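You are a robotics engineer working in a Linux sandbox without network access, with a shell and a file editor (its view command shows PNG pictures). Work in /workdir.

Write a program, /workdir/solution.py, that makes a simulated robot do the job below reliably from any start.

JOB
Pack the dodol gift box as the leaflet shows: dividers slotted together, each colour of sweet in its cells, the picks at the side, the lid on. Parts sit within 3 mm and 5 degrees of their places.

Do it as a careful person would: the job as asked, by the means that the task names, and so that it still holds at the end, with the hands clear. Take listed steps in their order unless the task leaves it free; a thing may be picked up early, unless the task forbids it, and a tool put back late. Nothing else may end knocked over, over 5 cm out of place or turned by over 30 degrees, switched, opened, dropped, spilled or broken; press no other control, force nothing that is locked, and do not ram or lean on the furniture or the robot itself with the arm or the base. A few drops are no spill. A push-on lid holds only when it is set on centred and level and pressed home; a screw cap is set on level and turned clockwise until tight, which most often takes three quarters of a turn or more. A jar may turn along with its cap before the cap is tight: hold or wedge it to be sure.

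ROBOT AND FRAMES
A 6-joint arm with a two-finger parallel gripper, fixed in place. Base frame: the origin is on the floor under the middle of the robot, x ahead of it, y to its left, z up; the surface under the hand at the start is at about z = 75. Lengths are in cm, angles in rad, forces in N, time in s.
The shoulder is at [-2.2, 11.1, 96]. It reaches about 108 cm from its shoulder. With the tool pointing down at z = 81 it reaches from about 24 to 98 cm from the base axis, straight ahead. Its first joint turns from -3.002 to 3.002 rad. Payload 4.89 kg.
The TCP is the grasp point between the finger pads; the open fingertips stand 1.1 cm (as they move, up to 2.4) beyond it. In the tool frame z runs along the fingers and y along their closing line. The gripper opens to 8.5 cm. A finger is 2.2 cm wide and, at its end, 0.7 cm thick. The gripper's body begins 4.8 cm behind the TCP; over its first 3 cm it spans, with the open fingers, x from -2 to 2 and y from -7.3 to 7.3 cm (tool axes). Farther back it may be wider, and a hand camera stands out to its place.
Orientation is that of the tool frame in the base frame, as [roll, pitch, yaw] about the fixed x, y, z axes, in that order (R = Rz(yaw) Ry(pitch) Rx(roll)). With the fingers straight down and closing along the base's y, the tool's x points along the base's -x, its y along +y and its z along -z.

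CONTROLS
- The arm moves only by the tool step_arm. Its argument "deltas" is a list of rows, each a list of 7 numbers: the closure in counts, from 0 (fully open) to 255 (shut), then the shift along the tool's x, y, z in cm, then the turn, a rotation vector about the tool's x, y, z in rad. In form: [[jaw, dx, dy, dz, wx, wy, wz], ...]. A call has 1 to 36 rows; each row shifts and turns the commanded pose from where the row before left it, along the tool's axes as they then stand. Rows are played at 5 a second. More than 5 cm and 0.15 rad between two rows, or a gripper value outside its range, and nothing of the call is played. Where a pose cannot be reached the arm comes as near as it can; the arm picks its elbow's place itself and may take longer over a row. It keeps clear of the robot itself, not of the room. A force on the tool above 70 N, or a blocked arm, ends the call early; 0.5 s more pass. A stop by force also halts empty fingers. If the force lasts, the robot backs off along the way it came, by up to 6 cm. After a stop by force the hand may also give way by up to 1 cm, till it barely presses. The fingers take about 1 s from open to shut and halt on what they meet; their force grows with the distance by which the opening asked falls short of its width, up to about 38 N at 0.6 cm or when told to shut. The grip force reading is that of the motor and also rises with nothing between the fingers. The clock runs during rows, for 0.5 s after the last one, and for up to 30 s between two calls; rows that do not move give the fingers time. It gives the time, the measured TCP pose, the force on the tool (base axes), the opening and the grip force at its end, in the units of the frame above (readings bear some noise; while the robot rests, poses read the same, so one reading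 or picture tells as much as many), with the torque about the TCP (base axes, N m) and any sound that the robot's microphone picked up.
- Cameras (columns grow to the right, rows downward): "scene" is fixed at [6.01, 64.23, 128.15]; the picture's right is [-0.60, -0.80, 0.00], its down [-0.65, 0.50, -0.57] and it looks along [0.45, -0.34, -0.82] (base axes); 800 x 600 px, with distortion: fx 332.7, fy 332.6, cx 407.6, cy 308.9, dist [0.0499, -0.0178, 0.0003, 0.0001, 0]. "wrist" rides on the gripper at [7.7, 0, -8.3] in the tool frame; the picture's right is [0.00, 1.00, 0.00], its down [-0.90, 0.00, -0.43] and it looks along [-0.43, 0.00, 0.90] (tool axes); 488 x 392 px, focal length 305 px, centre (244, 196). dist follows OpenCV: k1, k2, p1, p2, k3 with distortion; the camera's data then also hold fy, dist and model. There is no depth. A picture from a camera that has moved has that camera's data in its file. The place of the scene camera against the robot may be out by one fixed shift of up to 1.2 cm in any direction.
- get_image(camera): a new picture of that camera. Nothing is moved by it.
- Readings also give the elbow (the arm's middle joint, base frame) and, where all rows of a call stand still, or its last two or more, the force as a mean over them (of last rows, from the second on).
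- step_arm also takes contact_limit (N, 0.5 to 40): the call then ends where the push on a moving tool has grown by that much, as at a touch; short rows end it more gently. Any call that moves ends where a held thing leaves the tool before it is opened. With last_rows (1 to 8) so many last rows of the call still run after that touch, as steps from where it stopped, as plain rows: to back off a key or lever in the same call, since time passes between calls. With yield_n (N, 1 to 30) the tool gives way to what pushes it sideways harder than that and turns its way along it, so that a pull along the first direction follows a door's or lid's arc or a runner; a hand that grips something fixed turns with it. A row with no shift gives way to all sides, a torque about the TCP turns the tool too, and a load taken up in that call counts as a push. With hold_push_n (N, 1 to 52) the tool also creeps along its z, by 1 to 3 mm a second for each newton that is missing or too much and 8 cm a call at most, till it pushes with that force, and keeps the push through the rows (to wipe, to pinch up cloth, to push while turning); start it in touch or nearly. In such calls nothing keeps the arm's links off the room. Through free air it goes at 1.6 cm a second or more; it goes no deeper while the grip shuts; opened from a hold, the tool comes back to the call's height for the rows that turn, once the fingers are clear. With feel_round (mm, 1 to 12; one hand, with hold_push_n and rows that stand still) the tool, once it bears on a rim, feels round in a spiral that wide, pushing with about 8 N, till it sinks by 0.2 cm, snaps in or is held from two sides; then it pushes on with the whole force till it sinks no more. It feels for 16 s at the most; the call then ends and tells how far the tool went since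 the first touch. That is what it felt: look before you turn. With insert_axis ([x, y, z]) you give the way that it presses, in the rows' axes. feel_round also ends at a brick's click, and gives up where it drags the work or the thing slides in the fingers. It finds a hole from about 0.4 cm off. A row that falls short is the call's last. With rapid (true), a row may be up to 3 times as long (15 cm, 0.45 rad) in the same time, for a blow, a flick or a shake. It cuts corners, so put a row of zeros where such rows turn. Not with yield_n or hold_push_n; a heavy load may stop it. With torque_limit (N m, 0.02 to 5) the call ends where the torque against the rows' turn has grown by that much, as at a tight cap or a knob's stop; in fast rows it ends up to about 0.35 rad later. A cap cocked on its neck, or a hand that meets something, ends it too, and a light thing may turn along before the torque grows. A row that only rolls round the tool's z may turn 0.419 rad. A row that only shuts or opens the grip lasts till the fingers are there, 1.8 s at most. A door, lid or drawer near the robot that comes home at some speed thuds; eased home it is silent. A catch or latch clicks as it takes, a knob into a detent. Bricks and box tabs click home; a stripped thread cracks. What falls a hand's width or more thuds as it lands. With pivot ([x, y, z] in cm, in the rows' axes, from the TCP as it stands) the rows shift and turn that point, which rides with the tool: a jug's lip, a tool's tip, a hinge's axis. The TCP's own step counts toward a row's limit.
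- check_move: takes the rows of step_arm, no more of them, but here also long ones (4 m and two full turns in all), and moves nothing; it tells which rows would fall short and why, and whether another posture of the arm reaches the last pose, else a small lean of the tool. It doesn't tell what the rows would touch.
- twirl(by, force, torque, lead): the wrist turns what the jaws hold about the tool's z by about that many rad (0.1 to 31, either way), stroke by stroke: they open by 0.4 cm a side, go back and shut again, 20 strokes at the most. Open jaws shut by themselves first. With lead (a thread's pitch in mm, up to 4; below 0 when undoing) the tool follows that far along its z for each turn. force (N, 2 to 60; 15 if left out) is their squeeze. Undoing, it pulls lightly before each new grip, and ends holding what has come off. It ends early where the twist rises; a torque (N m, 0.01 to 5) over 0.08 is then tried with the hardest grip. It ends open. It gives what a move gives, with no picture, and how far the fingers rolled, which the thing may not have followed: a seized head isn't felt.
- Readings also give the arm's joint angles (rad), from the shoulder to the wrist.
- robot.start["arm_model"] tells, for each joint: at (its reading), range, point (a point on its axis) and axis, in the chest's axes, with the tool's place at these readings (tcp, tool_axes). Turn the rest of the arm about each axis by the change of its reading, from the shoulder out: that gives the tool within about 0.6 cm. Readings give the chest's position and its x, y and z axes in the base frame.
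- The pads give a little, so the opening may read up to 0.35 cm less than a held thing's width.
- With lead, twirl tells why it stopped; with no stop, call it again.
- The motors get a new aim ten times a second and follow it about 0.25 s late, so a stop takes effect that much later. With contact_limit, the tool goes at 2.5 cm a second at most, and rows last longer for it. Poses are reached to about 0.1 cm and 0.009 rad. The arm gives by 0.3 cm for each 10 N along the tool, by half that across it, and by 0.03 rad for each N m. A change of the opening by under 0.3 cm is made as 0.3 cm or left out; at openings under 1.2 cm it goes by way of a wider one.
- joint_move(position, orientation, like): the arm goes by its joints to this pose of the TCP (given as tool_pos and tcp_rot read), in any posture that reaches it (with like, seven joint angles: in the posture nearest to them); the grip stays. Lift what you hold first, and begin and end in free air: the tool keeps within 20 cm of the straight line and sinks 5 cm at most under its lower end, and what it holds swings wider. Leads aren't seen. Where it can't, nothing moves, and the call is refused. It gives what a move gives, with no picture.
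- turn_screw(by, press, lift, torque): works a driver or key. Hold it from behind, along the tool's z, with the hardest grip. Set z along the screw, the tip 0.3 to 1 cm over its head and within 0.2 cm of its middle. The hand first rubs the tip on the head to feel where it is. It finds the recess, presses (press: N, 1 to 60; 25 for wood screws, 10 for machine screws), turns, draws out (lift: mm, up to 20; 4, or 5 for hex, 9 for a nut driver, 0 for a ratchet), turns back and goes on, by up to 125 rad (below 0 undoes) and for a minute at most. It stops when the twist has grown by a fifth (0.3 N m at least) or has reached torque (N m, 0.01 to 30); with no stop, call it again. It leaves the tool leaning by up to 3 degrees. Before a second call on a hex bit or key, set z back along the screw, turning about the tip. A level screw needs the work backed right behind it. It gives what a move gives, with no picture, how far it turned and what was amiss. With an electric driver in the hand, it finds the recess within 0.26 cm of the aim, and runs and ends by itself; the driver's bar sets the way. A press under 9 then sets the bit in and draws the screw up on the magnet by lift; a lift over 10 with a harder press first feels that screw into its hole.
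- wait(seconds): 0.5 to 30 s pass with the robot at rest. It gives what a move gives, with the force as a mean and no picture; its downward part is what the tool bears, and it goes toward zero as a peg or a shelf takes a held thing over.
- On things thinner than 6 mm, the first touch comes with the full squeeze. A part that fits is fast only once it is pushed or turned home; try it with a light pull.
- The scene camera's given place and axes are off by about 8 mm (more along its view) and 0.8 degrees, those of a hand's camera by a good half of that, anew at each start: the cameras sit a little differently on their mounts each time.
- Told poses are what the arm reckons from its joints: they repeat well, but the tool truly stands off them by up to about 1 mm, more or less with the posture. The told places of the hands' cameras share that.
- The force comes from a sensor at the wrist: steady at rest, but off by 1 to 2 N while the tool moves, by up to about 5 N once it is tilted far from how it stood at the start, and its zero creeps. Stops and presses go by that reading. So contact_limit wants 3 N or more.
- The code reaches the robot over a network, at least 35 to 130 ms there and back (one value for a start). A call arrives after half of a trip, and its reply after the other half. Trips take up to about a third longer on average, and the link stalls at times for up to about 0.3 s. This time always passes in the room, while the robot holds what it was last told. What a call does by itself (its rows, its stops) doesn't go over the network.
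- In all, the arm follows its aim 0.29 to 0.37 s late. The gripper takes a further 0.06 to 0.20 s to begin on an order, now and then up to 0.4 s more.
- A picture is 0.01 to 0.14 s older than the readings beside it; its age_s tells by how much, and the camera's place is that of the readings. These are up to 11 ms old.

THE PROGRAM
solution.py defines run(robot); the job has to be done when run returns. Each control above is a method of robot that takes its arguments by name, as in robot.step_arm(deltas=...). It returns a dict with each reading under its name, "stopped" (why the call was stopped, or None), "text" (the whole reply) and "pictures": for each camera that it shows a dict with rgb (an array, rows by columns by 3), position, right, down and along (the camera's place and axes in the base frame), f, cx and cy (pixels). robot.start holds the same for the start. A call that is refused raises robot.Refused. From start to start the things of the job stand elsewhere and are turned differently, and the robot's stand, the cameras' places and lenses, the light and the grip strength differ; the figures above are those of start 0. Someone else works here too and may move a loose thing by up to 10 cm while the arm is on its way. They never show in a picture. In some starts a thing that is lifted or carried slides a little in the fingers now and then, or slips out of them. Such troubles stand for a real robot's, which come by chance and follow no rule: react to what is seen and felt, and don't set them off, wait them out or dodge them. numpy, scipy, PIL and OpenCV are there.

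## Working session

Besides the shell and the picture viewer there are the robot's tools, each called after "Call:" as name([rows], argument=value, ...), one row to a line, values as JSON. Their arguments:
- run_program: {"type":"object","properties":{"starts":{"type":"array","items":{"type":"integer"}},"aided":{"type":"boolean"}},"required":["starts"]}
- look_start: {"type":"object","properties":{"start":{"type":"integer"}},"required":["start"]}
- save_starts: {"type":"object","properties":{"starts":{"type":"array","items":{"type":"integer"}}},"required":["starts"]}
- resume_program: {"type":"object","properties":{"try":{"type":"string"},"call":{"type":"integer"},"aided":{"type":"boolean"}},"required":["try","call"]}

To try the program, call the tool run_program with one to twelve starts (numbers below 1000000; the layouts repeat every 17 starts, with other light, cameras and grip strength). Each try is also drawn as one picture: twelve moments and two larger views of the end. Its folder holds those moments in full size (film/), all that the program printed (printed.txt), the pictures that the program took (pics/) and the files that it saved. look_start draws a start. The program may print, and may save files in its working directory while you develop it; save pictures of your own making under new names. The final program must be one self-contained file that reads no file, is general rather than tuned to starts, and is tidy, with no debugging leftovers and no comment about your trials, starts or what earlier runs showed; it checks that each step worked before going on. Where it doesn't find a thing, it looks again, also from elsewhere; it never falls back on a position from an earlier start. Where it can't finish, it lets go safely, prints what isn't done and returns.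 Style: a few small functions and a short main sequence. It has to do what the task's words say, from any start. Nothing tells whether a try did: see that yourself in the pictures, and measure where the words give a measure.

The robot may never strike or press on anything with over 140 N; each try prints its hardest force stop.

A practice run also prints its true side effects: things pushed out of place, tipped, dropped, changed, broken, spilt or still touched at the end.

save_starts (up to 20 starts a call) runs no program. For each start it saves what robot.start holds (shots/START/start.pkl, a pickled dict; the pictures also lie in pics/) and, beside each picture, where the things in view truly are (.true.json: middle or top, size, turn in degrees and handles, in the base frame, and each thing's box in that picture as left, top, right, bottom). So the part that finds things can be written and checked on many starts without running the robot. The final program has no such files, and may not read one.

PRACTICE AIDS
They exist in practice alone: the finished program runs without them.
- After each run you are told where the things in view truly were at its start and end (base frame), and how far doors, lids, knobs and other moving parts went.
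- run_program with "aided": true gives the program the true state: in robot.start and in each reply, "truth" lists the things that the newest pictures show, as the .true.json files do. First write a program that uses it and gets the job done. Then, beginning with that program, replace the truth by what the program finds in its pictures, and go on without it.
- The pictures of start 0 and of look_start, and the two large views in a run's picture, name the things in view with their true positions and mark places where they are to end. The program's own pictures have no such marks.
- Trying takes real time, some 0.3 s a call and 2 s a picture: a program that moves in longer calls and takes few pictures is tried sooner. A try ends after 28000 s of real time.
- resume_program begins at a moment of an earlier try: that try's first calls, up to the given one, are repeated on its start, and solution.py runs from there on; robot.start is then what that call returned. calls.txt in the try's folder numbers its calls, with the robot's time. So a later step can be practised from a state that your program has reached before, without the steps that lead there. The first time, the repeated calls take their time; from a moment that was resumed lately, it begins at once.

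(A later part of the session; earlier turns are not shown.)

Call:
run_program(starts=[0], aided=true)

```text
start 0: the program ran to its end; ended at 64 s after 58 calls; force stops 0; side effects: none; picture: runs/003_start0/film.png
truly, at the start (base frame, cm): red gift box middle [61.3, 11.0, 77.0], turned -87.0 degrees; slotted card divider middle [46.5, 43.7, 76.8], turned -90.0 degrees; slotted card divider middle [50.5, 43.7, 76.8], turned -90.0 degrees; slotted card divider middle [54.5, 43.7, 76.8], turned -90.0 degrees; slotted card divider middle [58.5, 43.7, 76.8], turned -90.0 degrees; brown soursop sweet middle [73.6, 52.1, 77.3], turned -19.0 degrees; brown soursop sweet middle [64.0, 52.2, 77.3], turned 51.0 degrees; brown soursop sweet middle [51.7, -9.7, 77.3], turned -90.0 degrees; green pandan sweet middle [72.0, 39.4, 77.3], turned 148.0 degrees; green pandan sweet middle [66.1, 45.5, 77.3], turned -10.0 degrees; green pandan sweet middle [39.5, -18.3, 76.5], turned 147.0 degrees; purple yam sweet middle [70.2, 26.3, 76.5], turned -41.0 degrees; purple yam sweet middle [64.0, 35.2, 77.3], turned 145.0 degrees; purple yam sweet middle [46.5, -28.3, 77.3], turned 148.0 degrees; bamboo pick packet middle [37.3, -1.8, 75.8], turned -132.0 degrees; window lid middle [66.7, -15.0, 77.9], turned -90.0 degrees
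truly, at the end (base frame, cm): red gift box middle [61.3, 11.0, 77.0], turned -87.0 degrees; slotted card divider middle [46.5, 43.7, 76.8], turned -90.0 degrees; slotted card divider middle [50.5, 43.7, 76.8], turned -90.0 degrees; slotted card divider middle [54.5, 43.7, 76.8], turned -90.0 degrees; slotted card divider middle [58.5, 43.7, 76.8], turned -90.0 degrees; brown soursop sweet middle [73.6, 52.1, 77.3], turned -19.0 degrees; brown soursop sweet middle [64.0, 52.2, 77.3], turned 51.0 degrees; brown soursop sweet middle [51.7, -9.7, 77.3], turned -90.0 degrees; green pandan sweet middle [72.0, 39.4, 77.3], turned 148.0 degrees; green pandan sweet middle [66.1, 45.5, 77.3], turned -10.0 degrees; green pandan sweet middle [39.5, -18.3, 76.5], turned 147.0 degrees; purple yam sweet middle [70.2, 26.3, 76.5], turned -41.0 degrees; purple yam sweet middle [64.0, 35.2, 77.3], turned 145.0 degrees; purple yam sweet middle [46.5, -28.3, 77.3], turned 148.0 degrees; bamboo pick packet middle [37.3, -1.8, 75.8], turned -132.0 degrees; window lid middle [66.7, -15.0, 77.9], turned -90.0 degrees
-1.0] gap 8.51 None t 13.8
go [80.42  0.   96.55] -> [8.032e+01 3.000e-02 9.658e+01] rot err [ 0.0013  0.003  -0.0077] F [-0.2, -0.8, -1.8] gap 8.51 None t 15.5
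go [76.12 24.   89.05] -> [76.08 23.83 88.97] rot err [-0.0013 -0.002   0.0027] F [0.1, -0.6, -1.5] gap 8.51 None t 18.7
go [76.12 12.   89.05] -> [76.18 12.1  89.07] rot err [-0.0013 -0.002   0.0027] F [0.0, -0.6, -1.5] gap 8.51 None t 21.0
go [76.12  0.   89.05] -> [7.603e+01 4.000e-02 8.910e+01] rot err [-0.0005 -0.002   0.0033] F [-0.5, -1.1, -1.1] gap 8.51 None t 22.7
go [ 55.  12. 104.] -> [ 55.1   12.09 104.05] rot err [-0.0006 -0.002  -0.0076] F [0.5, 0.4, -0.4] gap 8.51 None t 25.2
go [64.68 11.   94.2 ] -> [64.62 11.06 94.13] rot err [0.0005 0.006  0.0033] F [0.1, -0.6, 0.5] gap 8.51 None t 26.7
go [58.68 11.   90.37] -> [58.69 11.04 90.4 ] rot err [ 0.0016 -0.002   0.0016] F [0.6, -0.5, -0.6] gap 8.51 None t 28.5
go [61.3   8.38 90.37] -> [61.34  8.35 90.37] rot err [ 0.      0.0004 -0.0024] F [-0.3, 0.0, 0.0] gap 8.51 None t 31.8
go [ 70.08 -15.    95.1 ] -> [ 70.09 -15.01  95.11] rot err [-0.0032  0.003  -0.002 ] F [0.3, -0.9, -0.5] gap 8.51 None t 35.1
go [ 59.08 -15.    89.2 ] -> [ 59.12 -15.03  89.16] rot err [ 0.0033 -0.003   0.0008] F [0.2, -0.4, -1.1] gap 8.51 None t 37.5
go [36.4  -1.8  85.56] -> [36.28 -1.86 85.5 ] rot err [-0.0046 -0.005   0.0006] F [-0.5, -0.5, 0.0] gap 8.51 None t 39.8
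go [ 50.  20. 100.] -> [ 50.1   20.04 100.04] rot err [-0.0016  0.002   0.0004] F [0.0, -0.8, -0.9] gap 8.51 None t 42.2
go [47.4  43.7  87.33] -> [47.28 43.72 87.47] rot err [0.0015 0.005  0.0001] F [0.0, -1.1, -0.3] gap 8.51 None t 44.5
go [55.88 43.7  88.  ] -> [55.91 43.7  87.97] rot err [ 0.0033 -0.004   0.0011] F [-0.9, -1.4, 0.4] gap 8.51 None t 46.6
go [59.34 35.2  84.55] -> [59.32 35.19 84.5 ] rot err [-0.0014  0.009   0.0048] F [-0.4, 0.0, -0.9] gap 8.51 None t 48.9
go [67.38 35.2  85.2 ] -> [67.36 35.24 85.28] rot err [ 0.0032 -0.006  -0.0031] F [-0.1, 0.6, 0.1] gap 8.51 None t 51.2
go [ 50.  20. 100.] -> [50.01 19.96 99.97] rot err [-0.0016  0.002  -0.0006] F [0.9, -0.3, -0.5] gap 8.51 None t 53.7
grip 50 6.85 0.0 [0.8, -0.6, -0.5] [50.03 19.99 99.95]
grip 100 5.25 0.1 [0.7, -0.6, -0.6] [50.03 19.99 99.95]
grip 150 3.52 0.1 [0.8, -0.6, -0.6] [50.03 19.99 99.95]
grip 200 1.82 0.1 [0.7, -0.5, -0.4] [50.03 19.99 99.95]
grip 225 1.02 0.1 [0.5, -0.7, -0.6] [50.03 19.99 99.95]
grip 240 0.45 0.1 [0.9, -0.3, -0.6] [50.03 19.99 99.95]
grip 255 0.0 30.5 [0.5, -0.5, -0.6] [50.03 19.99 99.95]
```

```bash
cd /workdir/runs/003_start0; ls . pics film; head -c 5000 printed.txt | tail -c 3000; cat calls.txt | head -20
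cat > /workdir/dev/mont.py <<'E'
import sys,cv2,pickle,numpy as np
def load(f):
    if f.endswith('.pkl'):
        r=pickle.load(open(f,'rb')); p=list(r['pictures'].values())[0]; return p['rgb'][...,::-1].copy()
    return cv2.imread(f)
def mont(fs,out,cols=2,s=1.5,label=True):
    ims=[load(f) if isinstance(f,str) else f for f in fs]
    ims=[cv2.resize(i,None,fx=s,fy=s,interpolation=cv2.INTER_CUBIC) for i in ims]
    h=max(i.shape[0] for i in ims);w=max(i.shape[1] for i in ims)
    rows=(len(ims)+cols-1)//cols
    M=np.zeros((rows*h,cols*w,3),np.uint8)
    for k,i in enumerate(ims):
        if label and isinstance(fs[k],str): cv2.putText(i,fs[k].split('/')[-1][:-4],(5,18),0,0.6,(0,255,255),2)
        M[k//cols*h:k//cols*h+i.shape[0],k%cols*w:k%cols*w+i.shape[1]]=i
    cv2.imwrite(out,M)
if __name__=='__main__':
    mont(sys.argv[4:],sys.argv[1],int(sys.argv[2]),float(sys.argv[3]))
E
python3 /workdir/dev/mont.py /workdir/v.png 2 1.7 leaf_all.pkl leaf_95_24.pkl leaf_95_0.pkl leaf_88_24.pkl leaf_88_0.pkl leaf_80.5_12.pkl || ls
```

```text
.:
box_obl.pkl
box_obl2.pkl
box_top.pkl
calls.txt
div.pkl
div_top.pkl
film
film.png
jaw100.pkl
jaw150.pkl
jaw200.pkl
jaw225.pkl
jaw240.pkl
jaw255.pkl
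jaw50.pkl
leaf_80.5_0.pkl
leaf_80.5_12.pkl
leaf_80.5_24.pkl
leaf_88_0.pkl
leaf_88_12.pkl
leaf_88_24.pkl
leaf_95_0.pkl
leaf_95_12.pkl
leaf_95_24.pkl
leaf_all.pkl
lid_obl.pkl
lid_top.pkl
pics
pk.pkl
printed.txt
solution.py
sweet.pkl
sweet_top.pkl

film:
00_0s.png
01_7s.png
02_12s.png
03_19s.png
04_25s.png
05_32s.png
06_37s.png
07_45s.png
08_51s.png
09_57s.png
10_62s.png
11_64s.png

pics:
000_scene.json
000_scene.png
000_wrist.json
000_wrist.png
003_wrist.json
003_wrist.png
006_wrist.json
006_wrist.png
008_wrist.json
008_wrist.png
010_wrist.json
010_wrist.png
013_wrist.json
013_wrist.png
015_wrist.json
015_wrist.png
017_wrist.json
017_wrist.png
020_wrist.json
020_wrist.png
022_wrist.json
022_wrist.png
024_wrist.json
024_wrist.png
028_wrist.json
028_wrist.png
030_wrist.json
030_wrist.png
033_wrist.json
033_wrist.png
035_wrist.json
035_wrist.png
038_wrist.json
038_wrist.png
040_wrist.json
040_wrist.png
044_wrist.json
044_wrist.png
046_wrist.json
046_wrist.png
048_wrist.json
048_wrist.png
051_wrist.json
051_wrist.png
054_wrist.json
054_wrist.png
057_wrist.json
057_wrist.png
059_wrist.json
059_wrist.png
061_wrist.json
061_wrist.png
063_wrist.json
063_wrist.png
066_wrist.json
066_wrist.png
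068_wrist.json
068_wrist.png
, 'centre': [37.3, -1.8, 75.8], 'size': [13.0, 1.6, 1.6], 'yaw': -132.0, 'tilt': 0, 'foot_top_z': [75.0, 76.6]}, {'name': 'window lid', 'centre': [66.7, -15.0, 77.9], 'size': [20.7, 18.2, 4.3], 'yaw': -90.0, 'tilt': 0, 'foot_top_z': [75.8, 80.1]}]
go [ 45.  12. 104.] -> [ 45.01  11.98 103.99] rot err [0.0046 0.     0.0016] F [-0.2, 0.5, -0.6] gap 8.51 None t 2.3
time: 2.3
tool_pos: [45.01, 11.98, 103.99]
tcp_rot: [3.137, 0.0, -3.14]
force: [-0.2, 0.5, -0.6]
wrist_torque: [-0.06, -0.04, 0.0]
finger_gap: 8.51
grasp_force: 0.0
joint angles: [-0.04, -0.229, 0.0, 2.037, 1.808, 1.566, -0.04]
elbow: [-3.6, 1.09, 137.4]
joints allow a turn about the tool's z of: [2.967, -2.967]
chest position: [-0.0, 0.0, 96.01]
chest axes: [[1.0, -0.0001, 0.0], [0.0001, 1.0, 0.0], [0.0, 0.0, 1.0]]
dict_keys(['stopped', 'text', 'time', 'tool_pos', 'tcp_rot', 'force', 'wrist_torque', 'finger_gap', 'grasp_force', 'joint angles', 'elbow', "joints allow a turn about the tool's z of", 'chest position', 'chest axes', 'truth', 'pictures'])
go [ 63.22  12.   106.6 ] -> [ 63.22  11.95 106.62] rot err [-0.0055  0.005  -0.0021] F [0.3, -1.7, -0.1] gap 8.51 None t 4.1
taken dict_keys(['stopped', 'text', 'taken', 'truth', 'pictures'])
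go [ 84.32  24.   103.55] -> [ 84.34  24.08 103.63] rot err [-0.0013 -0.004   0.0027] F [0.8, -1.3, -1.9] gap 8.51 None t 6.6
go [ 84.32  12.   103.55] -> [ 84.28  11.95 103.54] rot err [ 0.0005 -0.004   0.0039] F [-0.6, -0.8, -1.4] gap 8.51 None t 8.3
go [ 84.32   0.   103.55] -> [ 8.425e+01 -3.000e-02  1.035e+02] rot err [ 0.0046  0.005  -0.0054] F [0.0, -0.7, -1.0] gap 8.51 None t 9.8
go [80.42 24.   96.55] -> [80.44 24.08 96.45] rot err [-0.0054 -0.002  -0.0001] F [0.3, -1.6, -1.2] gap 8.51 None t 12.1
go [80.42 12.   96.55] -> [80.4  11.94 96.57] rot err [0.0046 0.001  0.0036] F [-0.3, -0.4, -1.0] gap 8.51 None t 13.8
go [80.42  0.   96.55] -> [8.032e+01 3.000e-02 9.658e+01] rot err [ 0.0013  0.003  -0.0077] F [-0.2, -0.8, -1.8] gap 8.51 None t 15.5
go [76.12 24.   89.05] -> [76.08 23.83 88.97] rot err [-0.0013 -0.002   0.0027] F [0.1, -0.6, -1.5] gap 8.51 None t 18.7
go [76.12 12.   89.05] -> [76.18 12.1  89.07] rot err [-0.0013 -0.002   0.0027] F [0.0, -0.6, -1.5] gap 8.51 None t 21.0
go [76.12  0.   89.05] -> [7.603e+01 4.000e-02 8.910e+01] rot err [-0.0005 -0.002   0.0033] F [-0.5, -1.1, -1.1] gap 8.51 None t 22.7
go [ 55.  12. 104.] -> [ 55.1   12.09 104.05] rot err [-0.0006 -0.002  -0.0076] F [0.5, 0.4, -0.4] gap 8.51 None t 25.2
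go [64.68 11.   94.2 ] -> [64.62 11.06 94.13] rot err [0.0005 0.006  0.0033] F [0.1, -0.6, 0.5] gap 8.51 None t 26.7
go [58.68 11.   90.37] -> [58.69 11.04 90.4 ] rot err [ 0.0016 -0.002   0.0016] F [0.6, -0.5, -0.6] gap 8.51 None t 28.5
go [61.3   8.38 90.37] -> [61.34  8.35 90.37] rot err [ 0.      0.0004 -0.0024] F [-0.3, 0.0, 0.0] gap 8.51 None t 31.8
go [ 70.08 -15.    95.1 ] -> [ 70.09 -15.01  95.11] rot err [-0.0032  0.003  -0.002 ] F [0.3, -0.9, -0.5] gap 8.51 None t 35.1
go [ 59.08 -15.    89.2 ] -> [ 59.12 1 2.3 s step_arm
2 4.1 s step_arm
3 4.2 s get_image
4 6.6 s step_arm
5 6.7 s get_image
6 8.3 s step_arm
7 8.4 s get_image
8 9.8 s step_arm
9 10.0 s get_image
10 12.1 s step_arm
11 12.3 s get_image
12 13.8 s step_arm
13 14.0 s get_image
14 15.5 s step_arm
15 15.7 s get_image
16 18.7 s step_arm
17 18.8 s get_image
18 21.0 s step_arm
19 21.2 s get_image
20 22.7 s step_arm
```

View /workdir/v.png

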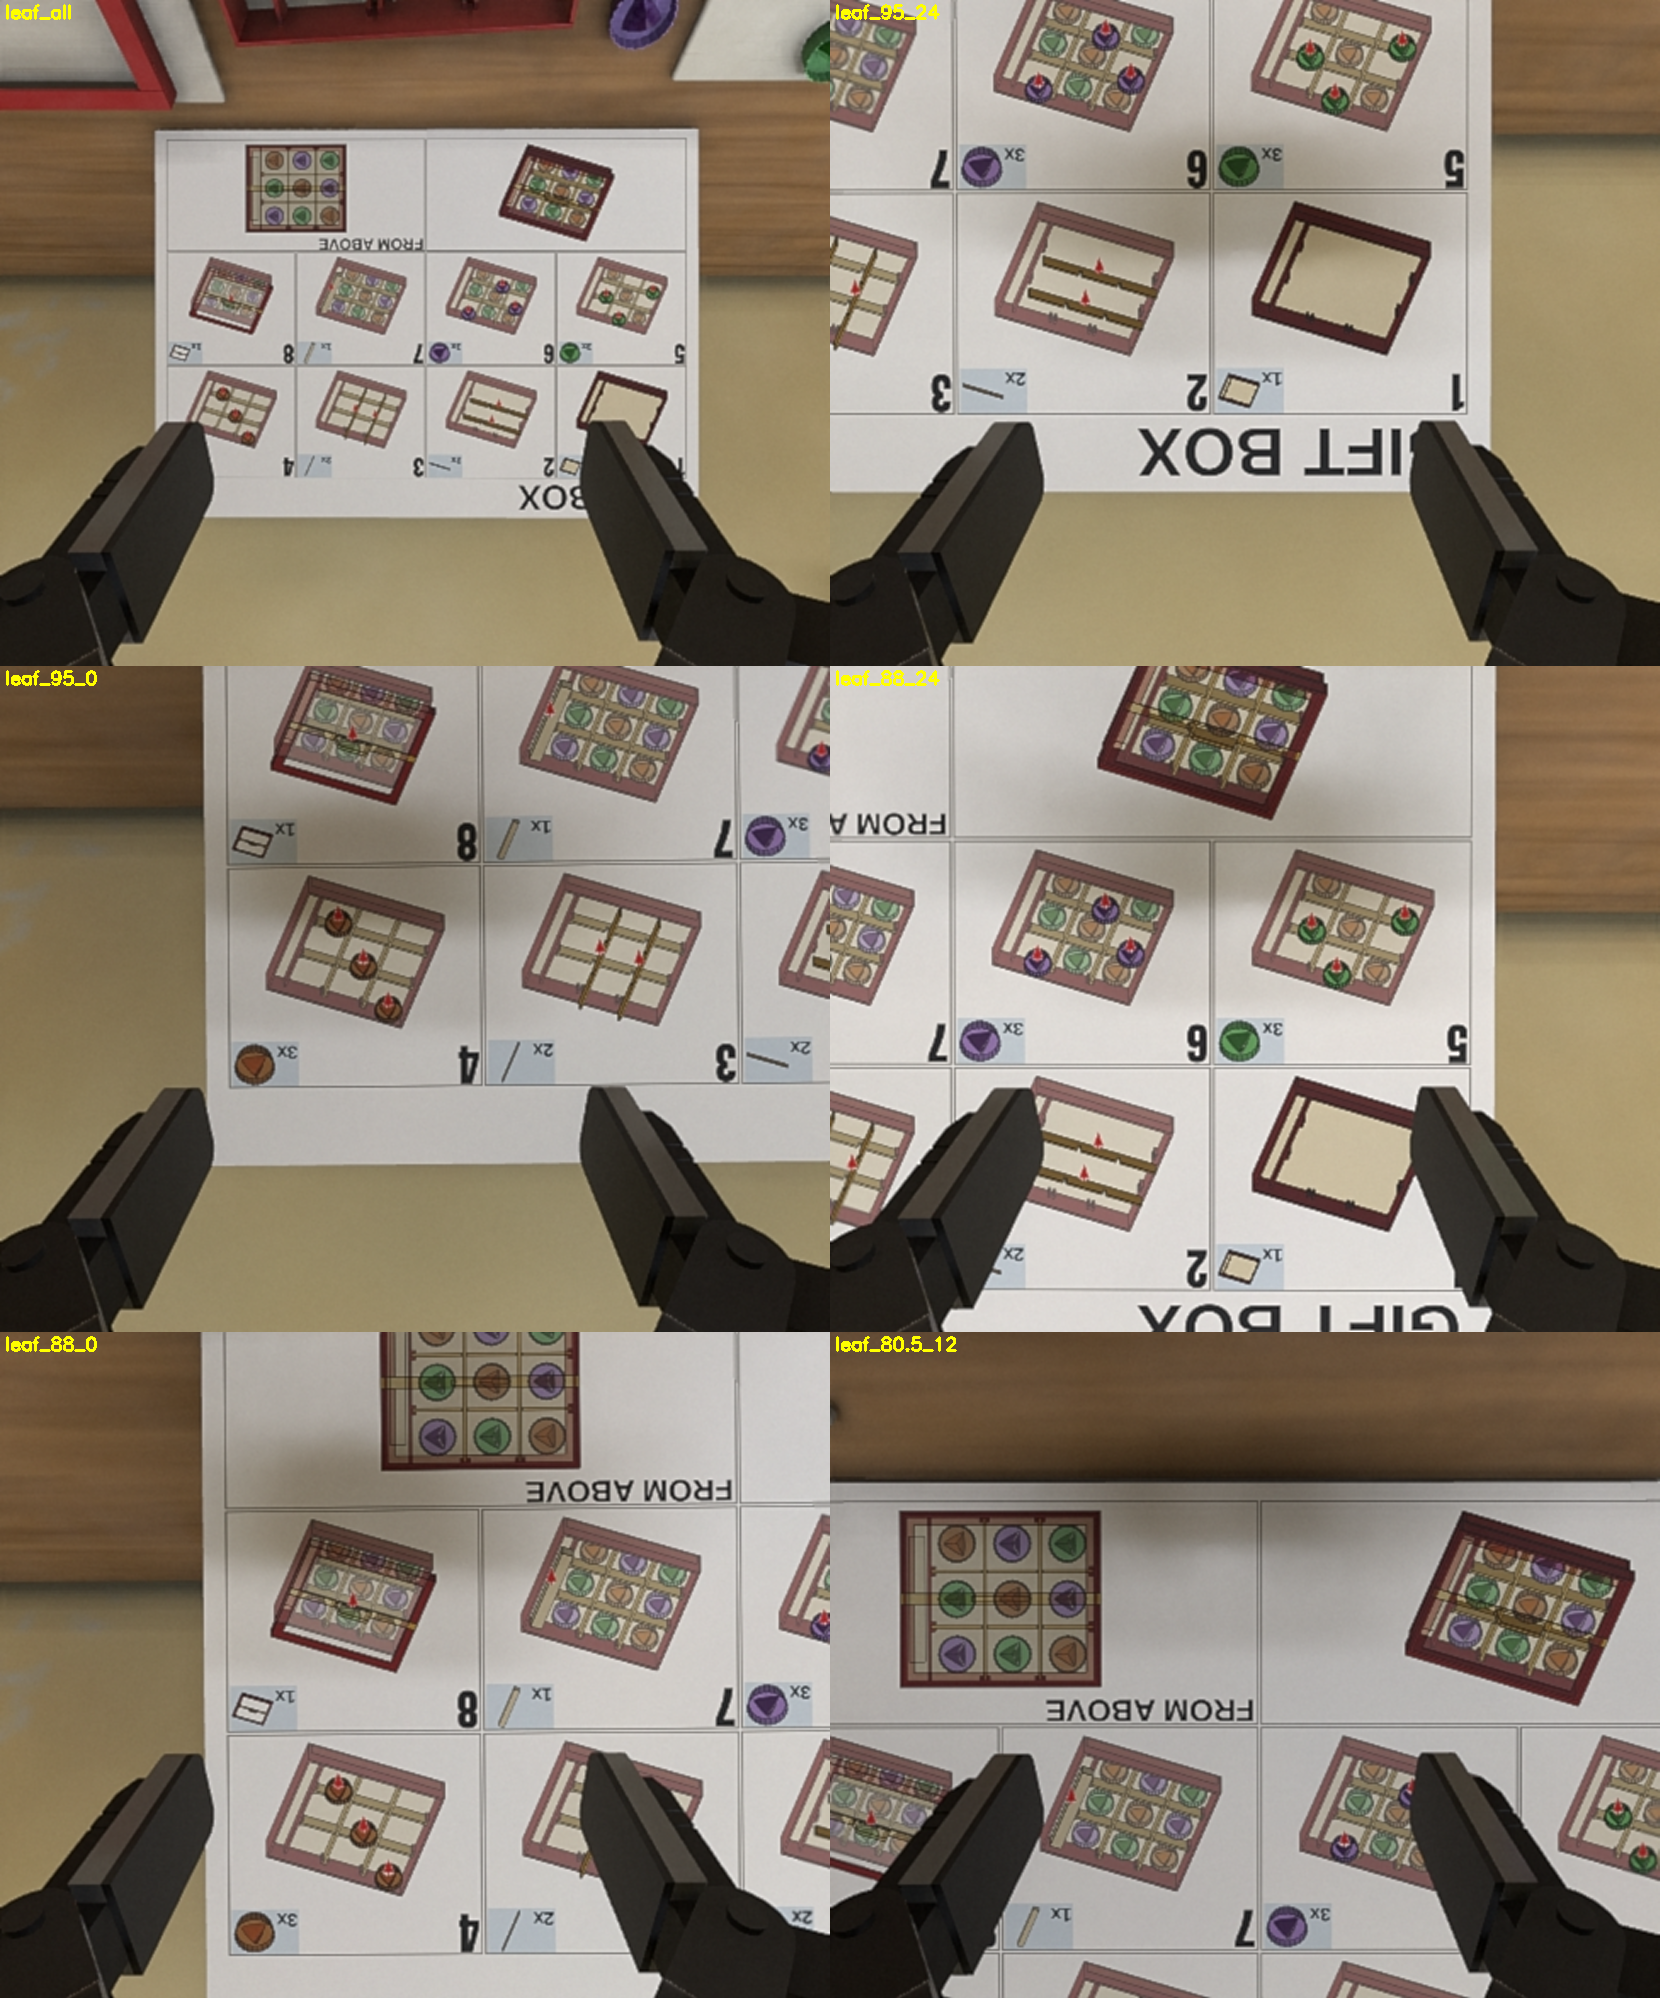

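```bash
cd /workdir/runs/003_start0; python3 /workdir/dev/mont.py /workdir/v.png 2 2 box_top.pkl box_obl.pkl box_obl2.pkl lid_top.pkl;  python3 /workdir/dev/mont.py /workdir/v2.png 2 2 lid_obl.pkl pk.pkl div.pkl div_top.pkl;  python3 /workdir/dev/mont.py /workdir/v3.png 2 2 sweet.pkl sweet_top.pkl jaw150.pkl jaw240.pkl
```

```text
(no output)
```

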